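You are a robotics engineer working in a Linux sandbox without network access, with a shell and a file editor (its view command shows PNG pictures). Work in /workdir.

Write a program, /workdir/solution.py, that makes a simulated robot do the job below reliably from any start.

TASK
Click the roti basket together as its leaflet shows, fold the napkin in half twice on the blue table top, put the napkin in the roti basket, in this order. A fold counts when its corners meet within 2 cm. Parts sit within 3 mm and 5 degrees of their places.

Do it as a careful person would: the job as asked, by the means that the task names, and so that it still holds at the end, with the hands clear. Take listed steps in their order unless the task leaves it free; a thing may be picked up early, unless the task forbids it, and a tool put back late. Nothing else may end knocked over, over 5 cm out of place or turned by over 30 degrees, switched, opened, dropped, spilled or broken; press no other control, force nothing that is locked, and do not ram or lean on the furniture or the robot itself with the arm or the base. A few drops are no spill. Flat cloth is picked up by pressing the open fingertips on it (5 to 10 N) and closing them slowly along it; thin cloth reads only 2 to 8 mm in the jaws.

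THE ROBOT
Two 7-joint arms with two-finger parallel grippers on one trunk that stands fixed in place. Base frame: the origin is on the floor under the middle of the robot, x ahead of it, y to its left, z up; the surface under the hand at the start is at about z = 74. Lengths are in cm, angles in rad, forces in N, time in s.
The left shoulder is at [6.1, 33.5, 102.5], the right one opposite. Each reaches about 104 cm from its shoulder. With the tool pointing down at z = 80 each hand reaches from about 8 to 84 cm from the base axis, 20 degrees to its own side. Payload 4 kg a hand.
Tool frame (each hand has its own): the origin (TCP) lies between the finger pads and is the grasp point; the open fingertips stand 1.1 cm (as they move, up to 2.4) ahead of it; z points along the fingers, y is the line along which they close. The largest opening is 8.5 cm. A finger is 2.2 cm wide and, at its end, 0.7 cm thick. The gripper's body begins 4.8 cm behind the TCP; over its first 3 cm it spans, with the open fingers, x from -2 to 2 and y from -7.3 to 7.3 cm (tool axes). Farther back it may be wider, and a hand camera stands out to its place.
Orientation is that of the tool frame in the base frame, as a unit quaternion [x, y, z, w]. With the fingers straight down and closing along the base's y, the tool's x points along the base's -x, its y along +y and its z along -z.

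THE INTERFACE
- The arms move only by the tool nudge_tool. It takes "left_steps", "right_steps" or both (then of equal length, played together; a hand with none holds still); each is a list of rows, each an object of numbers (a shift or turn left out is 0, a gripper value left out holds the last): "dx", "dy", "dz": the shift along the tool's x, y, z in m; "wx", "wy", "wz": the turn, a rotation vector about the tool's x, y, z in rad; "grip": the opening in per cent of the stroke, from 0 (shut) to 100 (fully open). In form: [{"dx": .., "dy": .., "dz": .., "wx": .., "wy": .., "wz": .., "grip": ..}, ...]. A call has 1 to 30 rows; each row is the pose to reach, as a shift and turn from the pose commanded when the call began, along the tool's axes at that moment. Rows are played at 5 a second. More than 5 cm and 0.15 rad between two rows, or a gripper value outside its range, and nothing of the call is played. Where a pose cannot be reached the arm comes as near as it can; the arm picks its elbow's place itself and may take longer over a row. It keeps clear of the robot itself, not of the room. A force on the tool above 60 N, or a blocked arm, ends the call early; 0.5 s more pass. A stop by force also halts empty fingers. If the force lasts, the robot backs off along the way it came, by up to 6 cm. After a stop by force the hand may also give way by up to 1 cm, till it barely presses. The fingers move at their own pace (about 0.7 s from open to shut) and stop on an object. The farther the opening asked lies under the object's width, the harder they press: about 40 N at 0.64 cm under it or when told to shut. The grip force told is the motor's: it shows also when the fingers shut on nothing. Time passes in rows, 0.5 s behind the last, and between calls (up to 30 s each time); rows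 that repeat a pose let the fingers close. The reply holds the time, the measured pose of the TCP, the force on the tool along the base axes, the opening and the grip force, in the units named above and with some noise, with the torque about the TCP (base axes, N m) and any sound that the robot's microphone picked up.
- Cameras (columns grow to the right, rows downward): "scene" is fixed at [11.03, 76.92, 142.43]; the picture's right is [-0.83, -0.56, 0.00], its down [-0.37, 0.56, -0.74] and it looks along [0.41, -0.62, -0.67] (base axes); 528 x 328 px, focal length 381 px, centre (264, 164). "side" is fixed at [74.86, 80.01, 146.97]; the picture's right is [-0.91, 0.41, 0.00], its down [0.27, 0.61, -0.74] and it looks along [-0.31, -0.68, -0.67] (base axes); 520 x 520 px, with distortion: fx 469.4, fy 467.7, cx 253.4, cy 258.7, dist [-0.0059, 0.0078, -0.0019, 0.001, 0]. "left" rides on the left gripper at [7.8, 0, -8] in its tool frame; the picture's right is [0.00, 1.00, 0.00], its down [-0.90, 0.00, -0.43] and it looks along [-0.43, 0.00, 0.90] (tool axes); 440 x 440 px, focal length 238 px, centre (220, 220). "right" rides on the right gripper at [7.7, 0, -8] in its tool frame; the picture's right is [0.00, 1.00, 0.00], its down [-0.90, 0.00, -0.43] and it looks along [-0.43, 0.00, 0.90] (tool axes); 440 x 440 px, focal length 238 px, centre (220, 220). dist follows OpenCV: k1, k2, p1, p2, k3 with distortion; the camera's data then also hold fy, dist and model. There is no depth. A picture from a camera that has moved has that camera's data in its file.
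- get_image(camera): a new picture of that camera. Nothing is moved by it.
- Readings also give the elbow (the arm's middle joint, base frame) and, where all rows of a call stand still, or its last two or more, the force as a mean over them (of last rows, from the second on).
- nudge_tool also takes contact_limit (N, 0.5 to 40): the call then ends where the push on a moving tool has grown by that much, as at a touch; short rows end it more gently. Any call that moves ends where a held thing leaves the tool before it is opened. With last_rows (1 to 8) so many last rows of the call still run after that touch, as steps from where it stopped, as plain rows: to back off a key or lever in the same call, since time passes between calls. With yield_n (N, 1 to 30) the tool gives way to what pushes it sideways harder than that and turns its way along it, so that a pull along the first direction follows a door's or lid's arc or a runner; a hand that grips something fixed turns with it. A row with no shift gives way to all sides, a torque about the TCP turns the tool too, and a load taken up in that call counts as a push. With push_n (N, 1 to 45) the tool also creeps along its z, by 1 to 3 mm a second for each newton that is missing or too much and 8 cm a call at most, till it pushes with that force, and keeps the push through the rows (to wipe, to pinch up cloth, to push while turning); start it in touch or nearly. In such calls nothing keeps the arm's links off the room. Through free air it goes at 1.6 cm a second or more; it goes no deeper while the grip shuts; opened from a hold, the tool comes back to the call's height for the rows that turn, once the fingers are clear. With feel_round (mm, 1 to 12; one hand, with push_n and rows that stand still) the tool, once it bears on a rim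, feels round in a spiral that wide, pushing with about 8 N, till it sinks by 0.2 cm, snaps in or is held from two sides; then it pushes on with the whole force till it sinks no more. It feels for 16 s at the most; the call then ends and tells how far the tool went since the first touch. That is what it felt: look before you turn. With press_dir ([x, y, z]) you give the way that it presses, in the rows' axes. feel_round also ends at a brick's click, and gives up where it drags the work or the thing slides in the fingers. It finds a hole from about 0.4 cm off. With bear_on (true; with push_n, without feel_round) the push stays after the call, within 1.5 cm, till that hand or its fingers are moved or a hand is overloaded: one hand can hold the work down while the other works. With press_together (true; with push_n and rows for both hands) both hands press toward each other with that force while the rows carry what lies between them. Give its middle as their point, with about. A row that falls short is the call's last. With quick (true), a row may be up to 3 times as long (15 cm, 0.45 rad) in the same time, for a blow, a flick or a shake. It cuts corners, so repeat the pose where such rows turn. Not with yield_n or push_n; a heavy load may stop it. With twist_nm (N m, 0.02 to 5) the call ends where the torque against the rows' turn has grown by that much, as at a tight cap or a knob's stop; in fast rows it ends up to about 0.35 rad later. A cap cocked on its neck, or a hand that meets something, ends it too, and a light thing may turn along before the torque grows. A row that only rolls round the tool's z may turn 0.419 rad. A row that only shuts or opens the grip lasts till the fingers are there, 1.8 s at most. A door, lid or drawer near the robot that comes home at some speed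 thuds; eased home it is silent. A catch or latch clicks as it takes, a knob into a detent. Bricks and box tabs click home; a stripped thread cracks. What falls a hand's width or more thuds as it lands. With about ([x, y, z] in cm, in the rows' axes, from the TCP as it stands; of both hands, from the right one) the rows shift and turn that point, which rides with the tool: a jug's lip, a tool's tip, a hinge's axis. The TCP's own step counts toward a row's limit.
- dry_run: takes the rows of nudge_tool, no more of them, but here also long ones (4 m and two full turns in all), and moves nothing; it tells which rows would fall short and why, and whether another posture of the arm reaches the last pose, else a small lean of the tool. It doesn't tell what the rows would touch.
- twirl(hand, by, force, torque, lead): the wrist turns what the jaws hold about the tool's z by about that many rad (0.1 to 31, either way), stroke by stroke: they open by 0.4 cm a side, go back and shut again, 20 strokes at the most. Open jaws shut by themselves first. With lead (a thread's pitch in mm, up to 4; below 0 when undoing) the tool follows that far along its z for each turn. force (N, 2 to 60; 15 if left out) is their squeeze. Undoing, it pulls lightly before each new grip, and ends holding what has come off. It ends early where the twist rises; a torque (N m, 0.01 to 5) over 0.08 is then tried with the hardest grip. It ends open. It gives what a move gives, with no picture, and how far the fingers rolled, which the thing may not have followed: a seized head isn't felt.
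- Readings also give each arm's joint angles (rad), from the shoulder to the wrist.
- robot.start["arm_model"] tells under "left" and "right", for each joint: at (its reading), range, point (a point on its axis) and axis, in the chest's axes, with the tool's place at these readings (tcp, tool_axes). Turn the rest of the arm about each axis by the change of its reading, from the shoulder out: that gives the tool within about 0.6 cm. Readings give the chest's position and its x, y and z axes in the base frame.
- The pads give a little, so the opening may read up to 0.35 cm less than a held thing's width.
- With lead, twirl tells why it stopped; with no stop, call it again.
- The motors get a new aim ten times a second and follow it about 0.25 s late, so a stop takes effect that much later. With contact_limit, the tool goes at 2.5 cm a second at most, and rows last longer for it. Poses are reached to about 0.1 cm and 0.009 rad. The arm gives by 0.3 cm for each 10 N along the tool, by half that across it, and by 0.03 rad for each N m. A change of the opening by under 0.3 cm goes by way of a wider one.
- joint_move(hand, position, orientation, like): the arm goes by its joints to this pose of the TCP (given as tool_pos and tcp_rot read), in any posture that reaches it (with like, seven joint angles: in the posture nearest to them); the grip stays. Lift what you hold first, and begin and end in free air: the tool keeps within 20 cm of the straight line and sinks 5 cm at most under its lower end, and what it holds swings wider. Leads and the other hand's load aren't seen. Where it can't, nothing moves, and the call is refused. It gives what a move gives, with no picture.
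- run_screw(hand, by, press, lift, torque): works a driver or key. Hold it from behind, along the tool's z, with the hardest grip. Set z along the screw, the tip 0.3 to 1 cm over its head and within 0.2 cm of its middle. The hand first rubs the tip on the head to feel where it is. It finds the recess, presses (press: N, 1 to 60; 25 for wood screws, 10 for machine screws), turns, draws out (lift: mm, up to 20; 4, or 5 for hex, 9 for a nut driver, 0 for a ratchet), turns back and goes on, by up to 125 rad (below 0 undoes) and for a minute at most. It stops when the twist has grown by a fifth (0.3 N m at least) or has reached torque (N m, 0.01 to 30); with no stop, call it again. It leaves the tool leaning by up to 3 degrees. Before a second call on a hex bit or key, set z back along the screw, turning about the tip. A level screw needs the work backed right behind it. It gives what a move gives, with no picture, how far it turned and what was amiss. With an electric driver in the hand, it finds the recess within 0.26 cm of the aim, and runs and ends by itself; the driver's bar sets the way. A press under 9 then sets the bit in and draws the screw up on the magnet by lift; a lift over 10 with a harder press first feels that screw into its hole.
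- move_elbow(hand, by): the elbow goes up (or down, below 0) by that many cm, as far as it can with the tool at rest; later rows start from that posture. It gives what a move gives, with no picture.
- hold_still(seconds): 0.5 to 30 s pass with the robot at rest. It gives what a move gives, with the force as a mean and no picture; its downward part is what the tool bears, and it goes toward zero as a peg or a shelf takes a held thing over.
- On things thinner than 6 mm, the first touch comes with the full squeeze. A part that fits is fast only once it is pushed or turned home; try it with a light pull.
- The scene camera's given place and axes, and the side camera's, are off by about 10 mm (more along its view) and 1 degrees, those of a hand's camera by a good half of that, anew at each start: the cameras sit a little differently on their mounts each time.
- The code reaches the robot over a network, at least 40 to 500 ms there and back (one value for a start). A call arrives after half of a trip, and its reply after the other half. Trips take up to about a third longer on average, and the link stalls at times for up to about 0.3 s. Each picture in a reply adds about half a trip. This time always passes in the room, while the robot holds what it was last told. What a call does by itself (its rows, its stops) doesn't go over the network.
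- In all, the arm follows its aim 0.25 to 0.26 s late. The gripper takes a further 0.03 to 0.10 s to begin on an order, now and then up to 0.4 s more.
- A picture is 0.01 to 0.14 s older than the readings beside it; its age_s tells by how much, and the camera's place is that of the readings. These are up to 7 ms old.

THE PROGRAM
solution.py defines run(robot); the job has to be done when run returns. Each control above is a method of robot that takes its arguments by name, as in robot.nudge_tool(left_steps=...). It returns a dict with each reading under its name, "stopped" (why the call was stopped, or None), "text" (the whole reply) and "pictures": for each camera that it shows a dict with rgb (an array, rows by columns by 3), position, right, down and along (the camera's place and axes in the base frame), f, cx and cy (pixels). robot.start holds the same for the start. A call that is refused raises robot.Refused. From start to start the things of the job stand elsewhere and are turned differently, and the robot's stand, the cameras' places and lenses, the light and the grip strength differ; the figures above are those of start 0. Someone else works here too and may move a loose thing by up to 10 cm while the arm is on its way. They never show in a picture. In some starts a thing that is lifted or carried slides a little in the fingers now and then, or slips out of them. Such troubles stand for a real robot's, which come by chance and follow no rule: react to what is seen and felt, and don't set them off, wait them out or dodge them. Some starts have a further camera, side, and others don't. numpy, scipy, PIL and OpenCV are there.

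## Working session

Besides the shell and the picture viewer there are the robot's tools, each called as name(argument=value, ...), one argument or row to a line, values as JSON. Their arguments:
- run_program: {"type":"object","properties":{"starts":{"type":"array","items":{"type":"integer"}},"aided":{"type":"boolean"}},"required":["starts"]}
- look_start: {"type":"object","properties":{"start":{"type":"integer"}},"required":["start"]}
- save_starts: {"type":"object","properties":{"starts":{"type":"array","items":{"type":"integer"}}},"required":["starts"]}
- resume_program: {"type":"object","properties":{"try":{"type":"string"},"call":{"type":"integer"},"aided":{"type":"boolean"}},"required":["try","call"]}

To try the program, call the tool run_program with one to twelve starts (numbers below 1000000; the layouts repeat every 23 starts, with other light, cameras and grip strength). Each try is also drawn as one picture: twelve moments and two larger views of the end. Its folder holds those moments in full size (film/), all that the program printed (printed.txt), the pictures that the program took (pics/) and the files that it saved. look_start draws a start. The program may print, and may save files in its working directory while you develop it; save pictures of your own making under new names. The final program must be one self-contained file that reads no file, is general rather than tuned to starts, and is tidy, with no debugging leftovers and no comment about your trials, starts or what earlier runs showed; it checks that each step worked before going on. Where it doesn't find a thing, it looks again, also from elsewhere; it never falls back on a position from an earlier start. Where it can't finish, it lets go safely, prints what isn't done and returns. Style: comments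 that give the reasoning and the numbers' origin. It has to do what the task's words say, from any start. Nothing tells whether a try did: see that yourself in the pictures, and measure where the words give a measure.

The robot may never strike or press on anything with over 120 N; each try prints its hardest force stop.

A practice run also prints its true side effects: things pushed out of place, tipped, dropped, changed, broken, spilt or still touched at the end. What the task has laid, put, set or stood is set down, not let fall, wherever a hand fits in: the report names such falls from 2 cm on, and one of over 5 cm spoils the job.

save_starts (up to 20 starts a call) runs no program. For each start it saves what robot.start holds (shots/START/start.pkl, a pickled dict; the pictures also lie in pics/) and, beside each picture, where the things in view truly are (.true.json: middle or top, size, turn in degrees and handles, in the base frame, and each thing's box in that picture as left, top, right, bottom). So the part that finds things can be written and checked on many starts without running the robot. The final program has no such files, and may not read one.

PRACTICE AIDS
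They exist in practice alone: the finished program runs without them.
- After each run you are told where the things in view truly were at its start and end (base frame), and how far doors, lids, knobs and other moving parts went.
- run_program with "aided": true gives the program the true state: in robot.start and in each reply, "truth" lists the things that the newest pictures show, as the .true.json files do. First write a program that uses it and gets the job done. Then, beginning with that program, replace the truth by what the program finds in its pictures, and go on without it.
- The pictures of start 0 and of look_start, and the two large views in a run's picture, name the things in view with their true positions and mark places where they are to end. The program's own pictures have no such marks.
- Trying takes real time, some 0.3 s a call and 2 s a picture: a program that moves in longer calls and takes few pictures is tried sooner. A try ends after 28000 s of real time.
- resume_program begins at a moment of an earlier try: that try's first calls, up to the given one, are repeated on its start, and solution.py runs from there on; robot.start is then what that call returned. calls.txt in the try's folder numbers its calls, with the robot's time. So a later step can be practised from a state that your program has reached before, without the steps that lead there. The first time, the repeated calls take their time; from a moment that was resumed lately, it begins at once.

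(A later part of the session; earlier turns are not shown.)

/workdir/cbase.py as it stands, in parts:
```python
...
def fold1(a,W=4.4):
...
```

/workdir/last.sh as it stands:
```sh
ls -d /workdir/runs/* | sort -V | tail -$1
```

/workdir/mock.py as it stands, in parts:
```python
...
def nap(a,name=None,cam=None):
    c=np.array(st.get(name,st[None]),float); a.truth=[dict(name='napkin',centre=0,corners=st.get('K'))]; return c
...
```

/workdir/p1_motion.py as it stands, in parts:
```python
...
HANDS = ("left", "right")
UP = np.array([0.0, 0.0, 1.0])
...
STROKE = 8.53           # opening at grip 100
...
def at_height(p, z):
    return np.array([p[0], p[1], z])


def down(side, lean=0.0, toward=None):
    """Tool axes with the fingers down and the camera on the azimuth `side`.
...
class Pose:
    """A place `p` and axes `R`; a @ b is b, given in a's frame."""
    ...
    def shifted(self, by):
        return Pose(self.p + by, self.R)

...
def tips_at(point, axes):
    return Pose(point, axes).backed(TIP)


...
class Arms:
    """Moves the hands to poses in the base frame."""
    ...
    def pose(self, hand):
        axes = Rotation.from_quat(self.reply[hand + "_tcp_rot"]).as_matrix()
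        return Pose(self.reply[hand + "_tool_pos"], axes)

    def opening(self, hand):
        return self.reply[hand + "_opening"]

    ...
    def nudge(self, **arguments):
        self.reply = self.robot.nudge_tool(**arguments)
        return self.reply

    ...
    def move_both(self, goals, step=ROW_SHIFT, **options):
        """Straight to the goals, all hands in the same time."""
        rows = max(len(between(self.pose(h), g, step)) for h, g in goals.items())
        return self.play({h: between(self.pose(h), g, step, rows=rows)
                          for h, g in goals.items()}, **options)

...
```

run_program(
  starts=[5,28,51,74,97,120,143,166,189,212,235,258],
  aided=true,
)

```text
start 5: the program ran to its end; ended at 143 s after 47 calls; force stops 0; side effects: none; picture: runs/020_start5/film.png
truly, at the start (base frame, cm): roti basket middle [50.5, -26.1, 76.2], turned -97.0 degrees; steam grid middle [44.1, 32.6, 74.8], turned -93.0 degrees; steam grid middle [46.0, 51.4, 74.8], turned 115.0 degrees; basket handle middle [63.0, 43.8, 77.2], turned -90.0 degrees; rim trim middle [33.7, -25.5, 74.6], turned -94.0 degrees; basket handle middle [63.0, 36.8, 77.2], turned -90.0 degrees; rim trim middle [73.1, -18.4, 74.6], turned 63.0 degrees; napkin middle [52.6, 7.2, 74.0], its own corners [[36.2, 22.2, 74.1], [37.6, -8.0, 74.1], [68.0, -7.3, 74.2], [66.6, 23.0, 74.1]], 100% lying open; blue table top top [65.0, 3.3, 74.0], turned -90.0 degrees; roti basket top [50.5, -26.1, 75.2], turned -97.0 degrees; roti basket leaflet middle [83.1, 13.9, 87.3], turned -92.0 degrees
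truly, at the end (base frame, cm): roti basket middle [50.5, -26.1, 76.2], turned -97.0 degrees; steam grid middle [44.1, 32.6, 74.8], turned -93.0 degrees; steam grid middle [46.0, 51.4, 74.8], turned 115.0 degrees; basket handle middle [63.0, 43.8, 77.2], turned -90.0 degrees; rim trim middle [33.7, -25.5, 74.6], turned -94.0 degrees; basket handle middle [63.0, 36.8, 77.2], turned -90.0 degrees; rim trim middle [73.1, -18.4, 74.6], turned 63.0 degrees; napkin middle [44.5, 7.3, 74.7], its own corners [[38.1, 18.9, 74.1], [43.3, 15.4, 74.1], [53.3, 13.8, 74.1], [53.2, 14.2, 74.2]], 34% lying open; blue table top top [65.0, 3.3, 74.0], turned -90.0 degrees; roti basket top [50.5, -26.1, 75.2], turned -97.0 degrees; roti basket leaflet middle [83.1, 13.9, 87.3], turned -92.0 degrees

start 28: the program ran to its end; ended at 140 s after 47 calls; force stops 0; side effects: none; picture: runs/020_start28/film.png
truly, at the start (base frame, cm): roti basket middle [50.5, -26.1, 76.2], turned -97.0 degrees; steam grid middle [44.1, 32.6, 74.8], turned -93.0 degrees; steam grid middle [46.0, 51.4, 74.8], turned 115.0 degrees; basket handle middle [63.0, 43.8, 77.2], turned -90.0 degrees; rim trim middle [33.7, -25.5, 74.6], turned -94.0 degrees; basket handle middle [63.0, 36.8, 77.2], turned -90.0 degrees; rim trim middle [73.1, -18.4, 74.6], turned 63.0 degrees; napkin middle [52.6, 7.2, 74.0], its own corners [[36.2, 22.2, 74.1], [37.6, -8.0, 74.1], [68.0, -7.3, 74.2], [66.6, 23.0, 74.1]], 100% lying open; blue table top top [65.0, 3.3, 74.0], turned -90.0 degrees; roti basket top [50.5, -26.1, 75.2], turned -97.0 degrees
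truly, at the end (base frame, cm): roti basket middle [50.5, -26.1, 76.2], turned -97.0 degrees; steam grid middle [44.1, 32.6, 74.8], turned -93.0 degrees; steam grid middle [46.0, 51.4, 74.8], turned 115.0 degrees; basket handle middle [63.0, 43.8, 77.2], turned -90.0 degrees; rim trim middle [33.7, -25.5, 74.6], turned -94.0 degrees; basket handle middle [63.0, 36.8, 77.2], turned -90.0 degrees; rim trim middle [73.1, -18.4, 74.6], turned 63.0 degrees; napkin middle [46.5, 5.8, 74.6], its own corners [[47.6, 17.3, 74.1], [46.9, 14.6, 74.1], [55.4, 10.7, 74.2], [55.5, 10.8, 74.9]], 30% lying open; blue table top top [65.0, 3.3, 74.0], turned -90.0 degrees; roti basket top [50.5, -26.1, 75.2], turned -97.0 degrees; roti basket leaflet middle [83.1, 13.9, 87.3], turned -92.0 degrees

start 51: the program ran to its end; ended at 131 s after 47 calls; force stops 0; side effects: none; picture: runs/020_start51/film.png
truly, at the start (base frame, cm): roti basket middle [50.4, -26.1, 76.2], turned -97.0 degrees; steam grid middle [44.1, 32.6, 74.8], turned -93.0 degrees; steam grid middle [46.0, 51.3, 74.8], turned 115.0 degrees; basket handle middle [63.0, 43.7, 77.2], turned -90.0 degrees; rim trim middle [33.7, -25.5, 74.6], turned -94.0 degrees; basket handle middle [63.0, 36.8, 77.2], turned -90.0 degrees; rim trim middle [73.1, -18.4, 74.6], turned 63.0 degrees; napkin middle [52.6, 7.2, 74.0], its own corners [[36.3, 22.2, 74.1], [37.6, -8.1, 74.1], [68.0, -7.3, 74.2], [66.6, 22.9, 74.1]], 100% lying open; blue table top top [65.0, 3.3, 74.0], turned -90.0 degrees; roti basket top [50.4, -26.1, 75.2], turned -97.0 degrees; roti basket leaflet middle [83.1, 13.9, 87.3], turned -92.0 degrees
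truly, at the end (base frame, cm): roti basket middle [50.4, -26.1, 76.2], turned -97.0 degrees; steam grid middle [44.1, 32.6, 74.8], turned -93.0 degrees; steam grid middle [46.0, 51.3, 74.8], turned 115.0 degrees; basket handle middle [63.0, 43.7, 77.2], turned -90.0 degrees; rim trim middle [33.7, -25.5, 74.6], turned -94.0 degrees; basket handle middle [63.0, 36.8, 77.2], turned -90.0 degrees; rim trim middle [73.1, -18.4, 74.6], turned 63.0 degrees; napkin middle [45.0, 5.9, 74.8], its own corners [[44.8, 15.8, 74.2], [48.7, 16.3, 74.1], [53.6, 12.5, 74.1], [50.5, 12.4, 74.9]], 30% lying open; blue table top top [65.0, 3.3, 74.0], turned -90.0 degrees; roti basket top [50.4, -26.1, 75.2], turned -97.0 degrees; roti basket leaflet middle [83.1, 13.9, 87.3], turned -92.0 degrees

start 74: the program ran to its end; ended at 131 s after 47 calls; force stops 0; side effects: none; picture: runs/020_start74/film.png
truly, at the start (base frame, cm): roti basket middle [50.5, -26.1, 76.2], turned -97.0 degrees; steam grid middle [44.1, 32.6, 74.8], turned -93.0 degrees; steam grid middle [46.0, 51.4, 74.8], turned 115.0 degrees; basket handle middle [63.0, 43.8, 77.2], turned -90.0 degrees; rim trim middle [33.7, -25.5, 74.6], turned -94.0 degrees; basket handle middle [63.0, 36.8, 77.2], turned -90.0 degrees; rim trim middle [73.1, -18.4, 74.6], turned 63.0 degrees; napkin middle [52.6, 7.2, 74.0], its own corners [[36.2, 22.2, 74.1], [37.6, -8.0, 74.1], [68.0, -7.3, 74.2], [66.6, 23.0, 74.1]], 100% lying open; blue table top top [65.0, 3.3, 74.0], turned -90.0 degrees; roti basket top [50.5, -26.1, 75.2], turned -97.0 degrees; roti basket leaflet middle [83.1, 13.9, 87.3], turned -92.0 degrees
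truly, at the end (base frame, cm): roti basket middle [50.5, -26.1, 76.2], turned -97.0 degrees; steam grid middle [44.1, 32.6, 74.8], turned -93.0 degrees; steam grid middle [46.0, 51.4, 74.8], turned 115.0 degrees; basket handle middle [63.0, 43.8, 77.2], turned -90.0 degrees; rim trim middle [33.7, -25.5, 74.6], turned -94.0 degrees; basket handle middle [63.0, 36.8, 77.2], turned -90.0 degrees; rim trim middle [73.1, -18.4, 74.6], turned 63.0 degrees; napkin middle [45.9, 5.9, 74.7], its own corners [[52.7, 14.2, 74.1], [51.2, 13.8, 74.2], [52.1, 13.4, 74.1], [51.8, 13.8, 74.4]], 25% lying open; blue table top top [65.0, 3.3, 74.0], turned -90.0 degrees; roti basket top [50.5, -26.1, 75.2], turned -97.0 degrees; roti basket leaflet middle [83.1, 13.9, 87.3], turned -92.0 degrees

start 97: the program ran to its end; ended at 130 s after 47 calls; force stops 0; side effects: none; picture: runs/020_start97/film.png
truly, at the start (base frame, cm): roti basket middle [50.5, -26.1, 76.2], turned -97.0 degrees; steam grid middle [44.1, 32.6, 74.8], turned -93.0 degrees; steam grid middle [46.0, 51.4, 74.8], turned 115.0 degrees; basket handle middle [63.0, 43.8, 77.2], turned -90.0 degrees; rim trim middle [33.7, -25.5, 74.6], turned -94.0 degrees; basket handle middle [63.0, 36.8, 77.2], turned -90.0 degrees; rim trim middle [73.1, -18.4, 74.6], turned 63.0 degrees; napkin middle [52.6, 7.2, 74.0], its own corners [[36.2, 22.2, 74.1], [37.6, -8.0, 74.1], [68.0, -7.3, 74.2], [66.6, 23.0, 74.1]], 100% lying open; blue table top top [65.0, 3.3, 74.0], turned -90.0 degrees; roti basket top [50.5, -26.1, 75.2], turned -97.0 degrees; roti basket leaflet middle [83.1, 13.9, 87.3], turned -92.0 degrees
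truly, at the end (base frame, cm): roti basket middle [50.5, -26.1, 76.2], turned -97.0 degrees; steam grid middle [44.1, 32.6, 74.8], turned -93.0 degrees; steam grid middle [46.0, 51.4, 74.8], turned 115.0 degrees; basket handle middle [63.0, 43.8, 77.2], turned -90.0 degrees; rim trim middle [33.7, -25.5, 74.6], turned -94.0 degrees; basket handle middle [63.0, 36.8, 77.2], turned -90.0 degrees; rim trim middle [73.1, -18.4, 74.6], turned 63.0 degrees; napkin middle [45.5, 5.4, 74.6], its own corners [[46.4, 16.4, 74.1], [46.6, 9.5, 74.1], [52.2, 10.1, 74.1], [54.7, 10.7, 74.3]], 31% lying open; blue table top top [65.0, 3.3, 74.0], turned -90.0 degrees; roti basket top [50.5, -26.1, 75.2], turned -97.0 degrees; roti basket leaflet middle [83.1, 13.9, 87.3], turned -92.0 degrees

start 120: the program ran to its end; ended at 145 s after 47 calls; force stops 0; side effects: none; picture: runs/020_start120/film.png
truly, at the start (base frame, cm): roti basket middle [50.5, -26.1, 76.2], turned -97.0 degrees; steam grid middle [44.1, 32.6, 74.8], turned -93.0 degrees; steam grid middle [46.0, 51.4, 74.8], turned 115.0 degrees; basket handle middle [63.0, 43.8, 77.2], turned -90.0 degrees; rim trim middle [33.7, -25.5, 74.6], turned -94.0 degrees; basket handle middle [63.0, 36.8, 77.2], turned -90.0 degrees; rim trim middle [73.1, -18.4, 74.6], turned 63.0 degrees; napkin middle [52.6, 7.2, 74.0], its own corners [[36.2, 22.2, 74.1], [37.6, -8.0, 74.1], [68.0, -7.3, 74.2], [66.6, 23.0, 74.1]], 100% lying open; blue table top top [65.0, 3.3, 74.0], turned -90.0 degrees; roti basket top [50.5, -26.1, 75.2], turned -97.0 degrees; roti basket leaflet middle [83.1, 13.9, 87.3], turned -92.0 degrees
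truly, at the end (base frame, cm): roti basket middle [50.5, -26.1, 76.2], turned -97.0 degrees; steam grid middle [44.1, 32.6, 74.8], turned -93.0 degrees; steam grid middle [46.0, 51.4, 74.8], turned 115.0 degrees; basket handle middle [63.0, 43.8, 77.2], turned -90.0 degrees; rim trim middle [33.7, -25.5, 74.6], turned -94.0 degrees; basket handle middle [63.0, 36.8, 77.2], turned -90.0 degrees; rim trim middle [73.1, -18.4, 74.6], turned 63.0 degrees; napkin middle [46.8, 5.0, 74.4], its own corners [[53.0, 13.9, 74.1], [54.2, 11.0, 74.3], [55.2, 10.7, 74.1], [54.0, 11.9, 74.4]], 28% lying open; blue table top top [65.0, 3.3, 74.0], turned -90.0 degrees; roti basket leaflet middle [83.1, 13.9, 87.3], turned -92.0 degrees

start 143: the program ran to its end; ended at 142 s after 47 calls; force stops 0; side effects: none; picture: runs/020_start143/film.png
truly, at the start (base frame, cm): roti basket middle [50.5, -26.1, 76.2], turned -97.0 degrees; steam grid middle [44.1, 32.6, 74.8], turned -93.0 degrees; steam grid middle [46.0, 51.4, 74.8], turned 115.0 degrees; basket handle middle [63.0, 43.8, 77.2], turned -90.0 degrees; rim trim middle [33.7, -25.5, 74.6], turned -94.0 degrees; basket handle middle [63.0, 36.8, 77.2], turned -90.0 degrees; rim trim middle [73.1, -18.4, 74.6], turned 63.0 degrees; napkin middle [52.6, 7.2, 74.0], its own corners [[36.2, 22.2, 74.1], [37.6, -8.0, 74.1], [68.0, -7.3, 74.2], [66.6, 23.0, 74.1]], 100% lying open; blue table top top [65.0, 3.3, 74.0], turned -90.0 degrees; roti basket top [50.5, -26.1, 75.2], turned -97.0 degrees; roti basket leaflet middle [83.1, 13.9, 87.3], turned -92.0 degrees
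truly, at the end (base frame, cm): roti basket middle [50.5, -26.1, 76.2], turned -97.0 degrees; steam grid middle [44.1, 32.6, 74.8], turned -93.0 degrees; steam grid middle [46.0, 51.4, 74.8], turned 115.0 degrees; basket handle middle [63.0, 43.8, 77.2], turned -90.0 degrees; rim trim middle [33.7, -25.5, 74.6], turned -94.0 degrees; basket handle middle [63.0, 36.8, 77.2], turned -90.0 degrees; rim trim middle [73.1, -18.4, 74.6], turned 63.0 degrees; napkin middle [45.2, 5.2, 74.7], its own corners [[48.8, 14.1, 74.8], [45.3, 12.0, 74.1], [54.5, 11.3, 74.1], [50.8, 12.2, 74.5]], 29% lying open; blue table top top [65.0, 3.3, 74.0], turned -90.0 degrees; roti basket top [50.5, -26.1, 75.2], turned -97.0 degrees; roti basket leaflet middle [83.1, 13.9, 87.3], turned -92.0 degrees

start 166: the program ran to its end; ended at 165 s after 47 calls; force stops 0; side effects: none; picture: runs/020_start166/film.png
truly, at the start (base frame, cm): roti basket middle [50.4, -26.1, 76.2], turned -97.0 degrees; steam grid middle [44.1, 32.6, 74.8], turned -93.0 degrees; steam grid middle [46.0, 51.3, 74.8], turned 115.0 degrees; basket handle middle [63.0, 43.7, 77.2], turned -90.0 degrees; rim trim middle [33.7, -25.5, 74.6], turned -94.0 degrees; basket handle middle [63.0, 36.8, 77.2], turned -90.0 degrees; rim trim middle [73.1, -18.4, 74.6], turned 63.0 degrees; napkin middle [52.6, 7.2, 74.0], its own corners [[36.3, 22.2, 74.1], [37.6, -8.1, 74.1], [68.0, -7.3, 74.2], [66.6, 22.9, 74.1]], 100% lying open; blue table top top [65.0, 3.3, 74.0], turned -90.0 degrees; roti basket top [50.4, -26.1, 75.2], turned -97.0 degrees; roti basket leaflet middle [83.1, 13.9, 87.3], turned -92.0 degrees
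truly, at the end (base frame, cm): roti basket middle [50.4, -26.1, 76.2], turned -97.0 degrees; steam grid middle [44.1, 32.6, 74.8], turned -93.0 degrees; steam grid middle [46.0, 51.3, 74.8], turned 115.0 degrees; basket handle middle [63.0, 43.7, 77.2], turned -90.0 degrees; rim trim middle [33.7, -25.5, 74.6], turned -94.0 degrees; basket handle middle [63.0, 36.8, 77.2], turned -90.0 degrees; rim trim middle [73.1, -18.4, 74.6], turned 63.0 degrees; napkin middle [46.3, 5.6, 74.5], its own corners [[53.4, 14.1, 74.1], [52.3, 13.8, 74.1], [52.8, 13.3, 74.1], [53.6, 11.3, 74.5]], 26% lying open; blue table top top [65.0, 3.3, 74.0], turned -90.0 degrees; roti basket top [50.4, -26.1, 75.2], turned -97.0 degrees; roti basket leaflet middle [83.1, 13.9, 87.3], turned -92.0 degrees

start 189: the program ran to its end; ended at 149 s after 47 calls; force stops 0; side effects: none; picture: runs/020_start189/film.png
truly, at the start (base frame, cm): roti basket middle [50.4, -26.1, 76.2], turned -97.0 degrees; steam grid middle [44.1, 32.6, 74.8], turned -93.0 degrees; steam grid middle [46.0, 51.3, 74.8], turned 115.0 degrees; basket handle middle [63.0, 43.7, 77.2], turned -90.0 degrees; rim trim middle [33.7, -25.5, 74.6], turned -94.0 degrees; basket handle middle [63.0, 36.8, 77.2], turned -90.0 degrees; rim trim middle [73.1, -18.4, 74.6], turned 63.0 degrees; napkin middle [52.6, 7.2, 74.0], its own corners [[36.3, 22.2, 74.1], [37.6, -8.1, 74.1], [68.0, -7.3, 74.2], [66.6, 22.9, 74.1]], 100% lying open; blue table top top [65.0, 3.3, 74.0], turned -90.0 degrees; roti basket top [50.4, -26.1, 75.2], turned -97.0 degrees
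truly, at the end (base frame, cm): roti basket middle [50.4, -26.1, 76.2], turned -97.0 degrees; steam grid middle [44.1, 32.6, 74.8], turned -93.0 degrees; steam grid middle [46.0, 51.3, 74.8], turned 115.0 degrees; basket handle middle [63.0, 43.7, 77.2], turned -90.0 degrees; rim trim middle [33.7, -25.5, 74.6], turned -94.0 degrees; basket handle middle [63.0, 36.8, 77.2], turned -90.0 degrees; rim trim middle [73.1, -18.4, 74.6], turned 63.0 degrees; napkin middle [44.0, 7.2, 74.7], its own corners [[41.7, 19.5, 74.2], [41.1, 18.6, 74.1], [51.5, 14.1, 74.1], [53.0, 12.4, 74.1]], 33% lying open; blue table top top [65.0, 3.3, 74.0], turned -90.0 degrees; roti basket top [50.4, -26.1, 75.2], turned -97.0 degrees; roti basket leaflet middle [83.1, 13.9, 87.3], turned -92.0 degrees

start 212: the program ran to its end; ended at 145 s after 47 calls; force stops 0; side effects: none; picture: runs/020_start212/film.png
truly, at the start (base frame, cm): roti basket middle [50.5, -26.1, 76.2], turned -97.0 degrees; steam grid middle [44.1, 32.6, 74.8], turned -93.0 degrees; steam grid middle [46.0, 51.4, 74.8], turned 115.0 degrees; basket handle middle [63.0, 43.8, 77.2], turned -90.0 degrees; rim trim middle [33.7, -25.5, 74.6], turned -94.0 degrees; basket handle middle [63.0, 36.8, 77.2], turned -90.0 degrees; rim trim middle [73.1, -18.4, 74.6], turned 63.0 degrees; napkin middle [52.6, 7.2, 74.0], its own corners [[36.2, 22.2, 74.1], [37.6, -8.0, 74.1], [68.0, -7.3, 74.2], [66.6, 23.0, 74.1]], 100% lying open; blue table top top [65.0, 3.3, 74.0], turned -90.0 degrees; roti basket top [50.5, -26.1, 75.2], turned -97.0 degrees; roti basket leaflet middle [83.1, 13.9, 87.3], turned -92.0 degrees
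truly, at the end (base frame, cm): roti basket middle [50.5, -26.1, 76.2], turned -97.0 degrees; steam grid middle [44.1, 32.6, 74.8], turned -93.0 degrees; steam grid middle [46.0, 51.4, 74.8], turned 115.0 degrees; basket handle middle [63.0, 43.8, 77.2], turned -90.0 degrees; rim trim middle [33.7, -25.5, 74.6], turned -94.0 degrees; basket handle middle [63.0, 36.8, 77.2], turned -90.0 degrees; rim trim middle [73.1, -18.4, 74.6], turned 63.0 degrees; napkin middle [44.5, 5.9, 74.8], its own corners [[43.1, 17.3, 74.1], [47.2, 16.0, 74.3], [52.0, 13.4, 74.1], [49.3, 13.6, 74.3]], 32% lying open; blue table top top [65.0, 3.3, 74.0], turned -90.0 degrees; roti basket leaflet middle [83.1, 13.9, 87.3], turned -92.0 degrees

start 235: the program ran to its end; ended at 136 s after 49 calls; force stops 0; side effects: none; picture: runs/020_start235/film.png
truly, at the start (base frame, cm): roti basket middle [50.5, -26.1, 76.2], turned -97.0 degrees; steam grid middle [44.1, 32.6, 74.8], turned -93.0 degrees; steam grid middle [46.0, 51.4, 74.8], turned 115.0 degrees; basket handle middle [63.0, 43.8, 77.2], turned -90.0 degrees; rim trim middle [33.7, -25.5, 74.6], turned -94.0 degrees; basket handle middle [63.0, 36.8, 77.2], turned -90.0 degrees; rim trim middle [73.1, -18.4, 74.6], turned 63.0 degrees; napkin middle [52.6, 7.2, 74.0], its own corners [[36.2, 22.2, 74.1], [37.6, -8.0, 74.1], [68.0, -7.3, 74.2], [66.6, 23.0, 74.1]], 100% lying open; blue table top top [65.0, 3.3, 74.0], turned -90.0 degrees; roti basket top [50.5, -26.1, 75.2], turned -97.0 degrees
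truly, at the end (base frame, cm): roti basket middle [50.5, -26.1, 76.2], turned -97.0 degrees; steam grid middle [44.1, 32.6, 74.8], turned -93.0 degrees; steam grid middle [46.0, 51.4, 74.8], turned 115.0 degrees; basket handle middle [63.0, 43.8, 77.2], turned -90.0 degrees; rim trim middle [33.7, -25.5, 74.6], turned -94.0 degrees; basket handle middle [63.0, 36.8, 77.2], turned -90.0 degrees; rim trim middle [73.1, -18.4, 74.6], turned 63.0 degrees; napkin middle [47.7, 4.2, 75.1], its own corners [[53.9, 12.7, 74.3], [54.3, 11.8, 74.2], [54.3, 5.1, 74.1], [53.9, 11.1, 74.3]], 25% lying open; blue table top top [65.0, 3.3, 74.0], turned -90.0 degrees; roti basket top [50.5, -26.1, 75.2], turned -97.0 degrees; roti basket leaflet middle [83.1, 13.9, 87.3], turned -92.0 degrees

start 258: the program ran to its end; ended at 132 s after 47 calls; force stops 0; side effects: none; picture: runs/020_start258/film.png
truly, at the start (base frame, cm): roti basket middle [50.5, -26.1, 76.2], turned -97.0 degrees; steam grid middle [44.1, 32.6, 74.8], turned -93.0 degrees; steam grid middle [46.0, 51.4, 74.8], turned 115.0 degrees; basket handle middle [63.0, 43.8, 77.2], turned -90.0 degrees; rim trim middle [33.7, -25.5, 74.6], turned -94.0 degrees; basket handle middle [63.0, 36.8, 77.2], turned -90.0 degrees; rim trim middle [73.1, -18.4, 74.6], turned 63.0 degrees; napkin middle [52.6, 7.2, 74.0], its own corners [[36.2, 22.2, 74.1], [37.6, -8.0, 74.1], [68.0, -7.3, 74.2], [66.6, 23.0, 74.1]], 100% lying open; blue table top top [65.0, 3.3, 74.0], turned -90.0 degrees; roti basket top [50.5, -26.1, 75.2], turned -97.0 degrees; roti basket leaflet middle [83.1, 13.9, 87.3], turned -92.0 degrees
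truly, at the end (base frame, cm): roti basket middle [50.5, -26.1, 76.2], turned -97.0 degrees; steam grid middle [44.1, 32.6, 74.8], turned -93.0 degrees; steam grid middle [46.0, 51.4, 74.8], turned 115.0 degrees; basket handle middle [63.0, 43.8, 77.2], turned -90.0 degrees; rim trim middle [33.7, -25.5, 74.6], turned -94.0 degrees; basket handle middle [63.0, 36.8, 77.2], turned -90.0 degrees; rim trim middle [73.1, -18.4, 74.6], turned 63.0 degrees; napkin middle [44.2, 9.5, 74.8], its own corners [[54.2, 17.6, 74.1], [35.2, 5.8, 74.1], [53.6, -0.4, 74.8], [53.4, 17.3, 74.2]], 37% lying open; blue table top top [65.0, 3.3, 74.0], turned -90.0 degrees; roti basket leaflet middle [83.1, 13.9, 87.3], turned -92.0 degrees
```

```bash
cd /workdir && python cl.py $(basename $(sh last.sh 1) | cut -c1-3) | cut -c1-560
```

```text
 0 4.5 5 | f1 0.7 | pin2 (1.6 3.2 1.8 1.7) | hang2 z(0.0 0.0 2.1 2.2) 11.8 | laid2 10.0 | f2 **10.0** x(-9.5 -7.8 0.2) y(1.9 -3.2 -0.7) top 78.0 | pin3 (1.2 0.2 0.4 0.8) | hang3 z(0.0 0.0 2.4 2.4) 13.9 | laid3 16.0 | f3 **16.0** x(-15.1 -9.9 0.1) y(4.7 1.2 -0.4) top 76.7 0.2 0.2 0.22 0.21
 1 5.4 5 | f1 0.6 | pin2 (2.1 1.8 1.9 2.5) | hang2 z(0.0 0.0 3.1 3.6) 7.5 | laid2 6.5 | f2 **6.5** x(-5.1 -6.5 -0.3) y(0.9 0.0 -0.1) top 77.5 | pin3 (2.1 0.2 3.1 3.2) | hang3 z(0.0 1.2 6.1 6.1) 9.2 | laid3 10.5 | f3 **10.3** x(-7.9 -8.6 -0.1) y(6.5 3.8 -0.1) top 76.7 0.28 1.15 0.3 1.14
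 2 6.4 5 | f1 0.6 | pin2 (2.3 2.9 3.0 3.4) | hang2 z(0.5 0.0 0.1 1.7) 4.5 | laid2 2.4 | f2 **2.4** x(1.1 -1.1 -1.1) y(0.6 0.2 -0.3) top 77.0 | pin3 (1.3 1.0 1.0 1.5) | hang3 z(0.1 0.0 3.0 4.3) 9.0 | laid3 9.3 | f3 **9.4** x(-5.7 -1.8 3.1) y(3.4 3.9 0.1) top 76.8 0.29 0.31 0.49 0.69
 3 4.5 9 | f1 0.6 | pin2 (1.8 2.1 1.9 2.2) | hang2 z(0.0 0.2 0.4 0.8) 2.8 | laid2 2.4 | f2 **2.4** x(1.3 -1.0 -0.2) y(0.5 -0.2 -1.4) top 77.6 | pin3 (1.7 1.1 0.9 1.9) | hang3 z(0.0 0.0 0.1 0.6) 2.9 | laid3 1.5 | f3 **1.6** x(0.9 -0.6 0.3) y(0.4 0.0 -0.4) top 76.9 0.17 0.31 0.49 0.22
 4 5.4 9 | f1 0.6 | pin2 (2.2 1.9 1.9 2.3) | hang2 z(0.0 0.0 2.9 3.4) 10.6 | laid2 11.4 | f2 **11.4** x(-6.7 -10.4 -0.8) y(4.7 -4.3 -1.2) top 77.5 | pin3 (0.7 0.4 0.9 1.3) | hang3 z(0.0 0.3 1.5 5.6) 10.3 | laid3 10.1 | f3 **10.1** x(-8.3 -8.1 -2.5) y(5.7 -1.2 -0.6) top 76.9 0.35 0.89 0.84 0.28
 5 6.4 9 | f1 0.6 | pin2 (2.8 2.8 2.8 3.5) | hang2 z(0.0 1.4 3.1 1.4) 5.4 | laid2 3.8 | f2 **3.6** x(0.0 -0.3 1.0) y(1.1 -1.1 -2.4) top 76.9 | pin3 (1.6 1.2 1.0 2.1) | hang3 z(0.0 2.0 1.6 1.9) 3.0 | laid3 4.0 | f3 **3.9** x(-1.0 0.2 1.2) y(2.0 -0.9 -1.2) top 77.7 0.27 0.31 0.3 1.0
 6 4.5 5 | f1 0.6 | pin2 (1.9 1.5 1.9 2.3) | hang2 z(0.0 0.0 5.0 4.4) 9.4 | laid2 8.7 | f2 **8.7** x(-4.6 -5.4 2.9) y(3.5 -0.7 -0.9) top 77.5 | pin3 (1.9 1.5 1.8 1.0) | hang3 z(0.0 0.2 2.2 2.5) 10.0 | laid3 9.2 | f3 **9.2** x(-2.0 -5.5 3.7) y(1.9 -0.2 -0.9) top 76.6 0.3 0.2 0.21 0.46
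 7 5.4 5 | f1 0.6 | pin2 (1.9 1.7 1.6 3.0) | hang2 z(0.0 0.0 0.7 1.6) 2.6 | laid2 2.1 | f2 **1.9** x(1.1 -0.3 0.8) y(1.5 0.9 -0.1) top 76.3 | pin3 (1.5 1.3 1.3 2.4) | hang3 z(0.0 0.2 0.0 2.7) 3.2 | laid3 3.1 | f3 **2.8** x(-0.2 -1.3 -0.8) y(2.8 2.5 2.0) top 76.9 0.28 0.28 0.51 0.26
 8 6.4 5 | f1 0.7 | pin2 (2.1 2.3 3.0 3.2) | hang2 z(0.0 0.0 1.8 1.7) 3.7 | laid2 4.0 | f2 **4.1** x(-0.2 -2.4 0.7) y(1.7 1.1 -1.6) top 77.3 | pin3 (1.9 1.7 1.7 2.1) | hang3 z(0.0 0.0 1.1 4.2) 11.0 | laid3 13.6 | f3 **13.4** x(-11.3 -11.9 -1.5) y(7.1 6.2 1.7) top 77.4 0.19 0.23 0.23 0.32
 9 4.5 9 | f1 0.6 | pin2 (1.9 2.2 1.9 2.2) | hang2 z(0.0 0.0 0.3 0.4) 4.1 | laid2 2.3 | f2 **2.3** x(1.0 -1.2 0.1) y(0.5 -0.1 -1.6) top 77.3 | pin3 (0.8 0.7 0.6 1.7) | hang3 z(0.0 0.0 2.1 3.5) 10.5 | laid3 9.9 | f3 **9.7** x(-6.2 -2.1 2.7) y(3.7 2.4 -0.2) top 77.7 0.31 0.72 0.25 0.62
 10 5.4 9 | f1 1.4 | pin2 (2.1 1.8 3.7 2.8) | hang2 z(0.0 0.5 4.9 2.1) 8.0 | laid2 8.4 | f2 **8.6** x(0.0 -4.0 1.7) y(1.7 0.3 -6.1) top 78.1 | pin3 (2.9 2.2 1.9 2.8) | hang3 z(0.0 0.6 6.4 2.0) 8.0 | laid3 7.3 | f3 **7.6** x(0.0 0.4 0.4) y(1.6 0.7 -6.0) top 77.2 1.0 0.33 0.66 0.54
 11 6.4 9 | f1 0.6 | pin2 (2.6 1.9 2.0 2.6) | hang2 z(0.0 0.0 0.2 0.1) 26.0 | laid2 26.3 | f2 **26.6** x(0.8 1.6 2.2) y(0.5 -26.1 -26.1) top 77.3 | pin3 (0.1 1.8 1.2 0.1) | hang3 z(0.0 3.6 16.2 0.1) 22.8 | laid3 22.5 | f3 **22.4** x(0.8 -18.2 0.2) y(0.3 -11.5 -17.7) top 78.5 2.27 2.33 0.2 0.32
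```

```bash
cd /workdir && cat mont.py; python mont.py v/a.png 4 1 runs/020_start74/{pin2,hang2,laid2,f2}.png runs/020_start5/{pin2,hang2,laid2,f2}.png runs/020_start51/{pin2,hang2,laid2,f2}.png
```

```text
import sys, cv2, numpy as np
def montage(files, out, cols, scale=1.0):
    ims=[cv2.imread(f) if isinstance(f,str) else f for f in files]
    ims=[i for i in ims if i is not None]
    if scale!=1: ims=[cv2.resize(i,None,fx=scale,fy=scale,interpolation=cv2.INTER_CUBIC) for i in ims]
    h=max(i.shape[0] for i in ims); w=max(i.shape[1] for i in ims)
    rows=(len(ims)+cols-1)//cols
    M=np.zeros((rows*h,cols*w,3),np.uint8)
    for k,i in enumerate(ims):
        M[k//cols*h:k//cols*h+i.shape[0],k%cols*w:k%cols*w+i.shape[1]]=i
    cv2.imwrite(out,M)
if __name__=='__main__':
    montage(sys.argv[4:],sys.argv[1],int(sys.argv[2]),float(sys.argv[3]))
```

View /workdir/v/a.png

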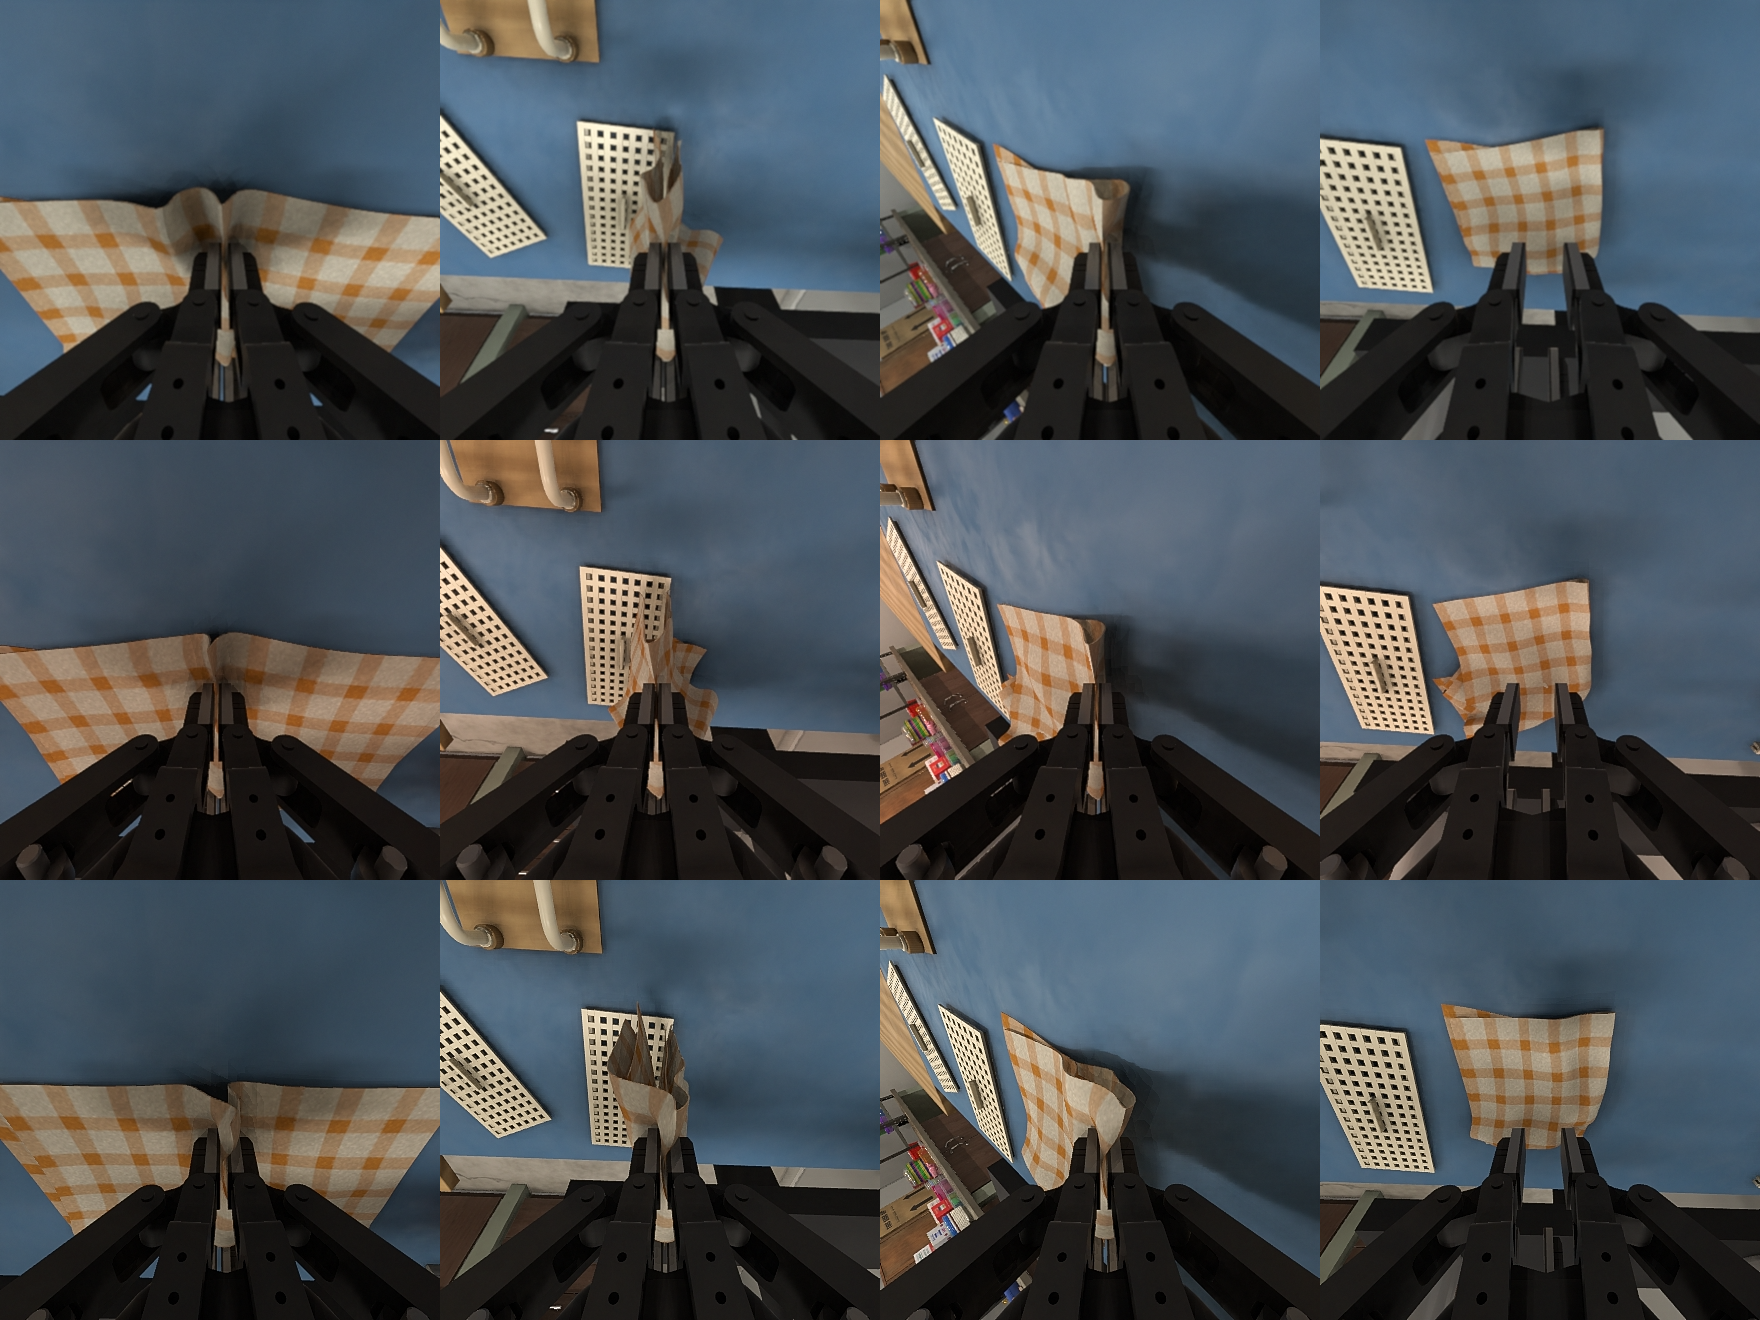

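```bash
cd /workdir
cat > c5.py <<'E'
# bite, outside, pin, inset, final opening, force
SETS=[(2.0,0.6,1,1.3,0,8),(3.0,0.6,1,1.3,0,8),(4.2,0.6,1,1.3,0,8),(4.2,0.6,0,1.3,0,8),(4.2,-0.3,1,1.3,0,8),(4.2,-0.3,0,1.3,0,8),
      (4.2,0.6,1,2.5,0,8),(5.2,0.6,1,1.3,0,8),(3.0,3.0,0,1.3,0,8),(4.2,0.6,1,1.3,0.3,8),(4.2,0.6,1,1.3,0,14),(2.0,2.0,0,1.3,0,8)]
def main(robot,k):
    a=Arms(robot); c=fold1(a)
    a.move_both({h:a.pose(h).shifted(3*UP) for h in HANDS})
    a.move_both({h:Pose(a.pose(h).p+[8,0,0],down(0,-7)) for h in HANDS})
    for rep in range(7):
        P={};S={};I={};out={}
        for j,h in enumerate(HANDS):
            I[h]=(k+5*rep+6*j)%12; b,o,pin,ins,fin,F=P[h]=SETS[I[h]]
            lo,hi=(c[0],c[3]) if j==0 else (c[1],c[2])
            out[h]=u=np.array([0,1-2*j,0.]); e=at_height((lo+hi)/2,74.2)
            S[h]=tips_at(e+u*(o-b)/2-[ins,0,0],down(0,-7))
        W={h:P[h][0]+P[h][1] for h in HANDS}; G=lambda w:100*w/STROKE
        a.nudge(**{h+'_steps':[{'grip':G(W[h])}] for h in HANDS})
        a.move_both({h:S[h].shifted(0.7*UP) for h in HANDS},step=2); a.move_both({h:S[h].shifted(0.7*UP) for h in HANDS})
        F=max(P[h][5] for h in HANDS) if rep%2 else min(P[h][5] for h in HANDS)
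        a.nudge(**{h+'_steps':[{}]*7 for h in HANDS},push_n=F)
        R={}
        for h in HANDS:
            b,o,pin,ins,fin,_=P[h]; n=int((W[h]-fin)/0.34); ws=list(np.linspace(W[h],fin,n+1)); ws+=[fin]*(21-len(ws))
            sg=out[h]@a.pose(h).R[:,1]
            R[h+'_steps']=[{'grip':G(w),'dy':-sg*pin*(W[h]-w2)/200} for w,w2 in zip([W[h]]+ws[:-1],ws)]
        a.nudge(**R,push_n=F); ops={h:a.opening(h) for h in HANDS}; E={h:a.pose(h) for h in HANDS}
        c1=nap(a,f'p{rep}','left')
        a.move_both({h:E[h].shifted(7*UP-1.5*out[h]-[1.5,0,0]) for h in HANDS},step=1.2); c2=nap(a,f'u{rep}','left')
        a.move_both({h:E[h].shifted(0.5*UP+0.3*out[h]+[0.2,0,0]) for h in HANDS},step=1.2)
        E={h:a.pose(h) for h in HANDS}; R={}
        for h in HANDS:
            sg=out[h]@E[h].R[:,1]; R[h+'_steps']=[{'grip':G(w),'dy':sg*w/200} for w in np.linspace(1,W[h]+1,7)]
        a.nudge(**R); a.move_both({h:a.pose(h).shifted(5*UP) for h in HANDS},step=2)
        c3=nap(a,f'd{rep}','left')
        for j,h in enumerate(HANDS):
            lo,hi=((0,3),(1,2))[j]; n=np.linalg.norm
            print('RES',I[h],F,k,rep,h[0],ops[h],*np.round([n(c[lo]-c[hi]),c1[lo,2]-74,c1[hi,2]-74,c2[lo,2]-74,c2[hi,2]-74,n(c2[lo]-c2[hi]),n(c3[lo]-c3[hi]),n(c3[hi]-c[hi])],1))
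        c=c3
E
cat p1_motion.py dev.py cbase.py c5.py > solution.py
python mock.py 5 0 "{None:[[54,19,74],[55,-11,74],[55,-11,74],[54,19,74]]}" 2>&1 | tail -5
```

```text
RES 2 8 0 4 r 8.54 0.0 0.0 0.0 0.0 0.0 0.0 0.0 0.0
RES 1 8 0 5 l 8.55 0.0 0.0 0.0 0.0 0.0 0.0 0.0 0.0
RES 7 8 0 5 r 8.54 0.0 0.0 0.0 0.0 0.0 0.0 0.0 0.0
RES 6 8 0 6 l 8.55 0.0 0.0 0.0 0.0 0.0 0.0 0.0 0.0
RES 0 8 0 6 r 8.54 0.0 0.0 0.0 0.0 0.0 0.0 0.0 0.0
```

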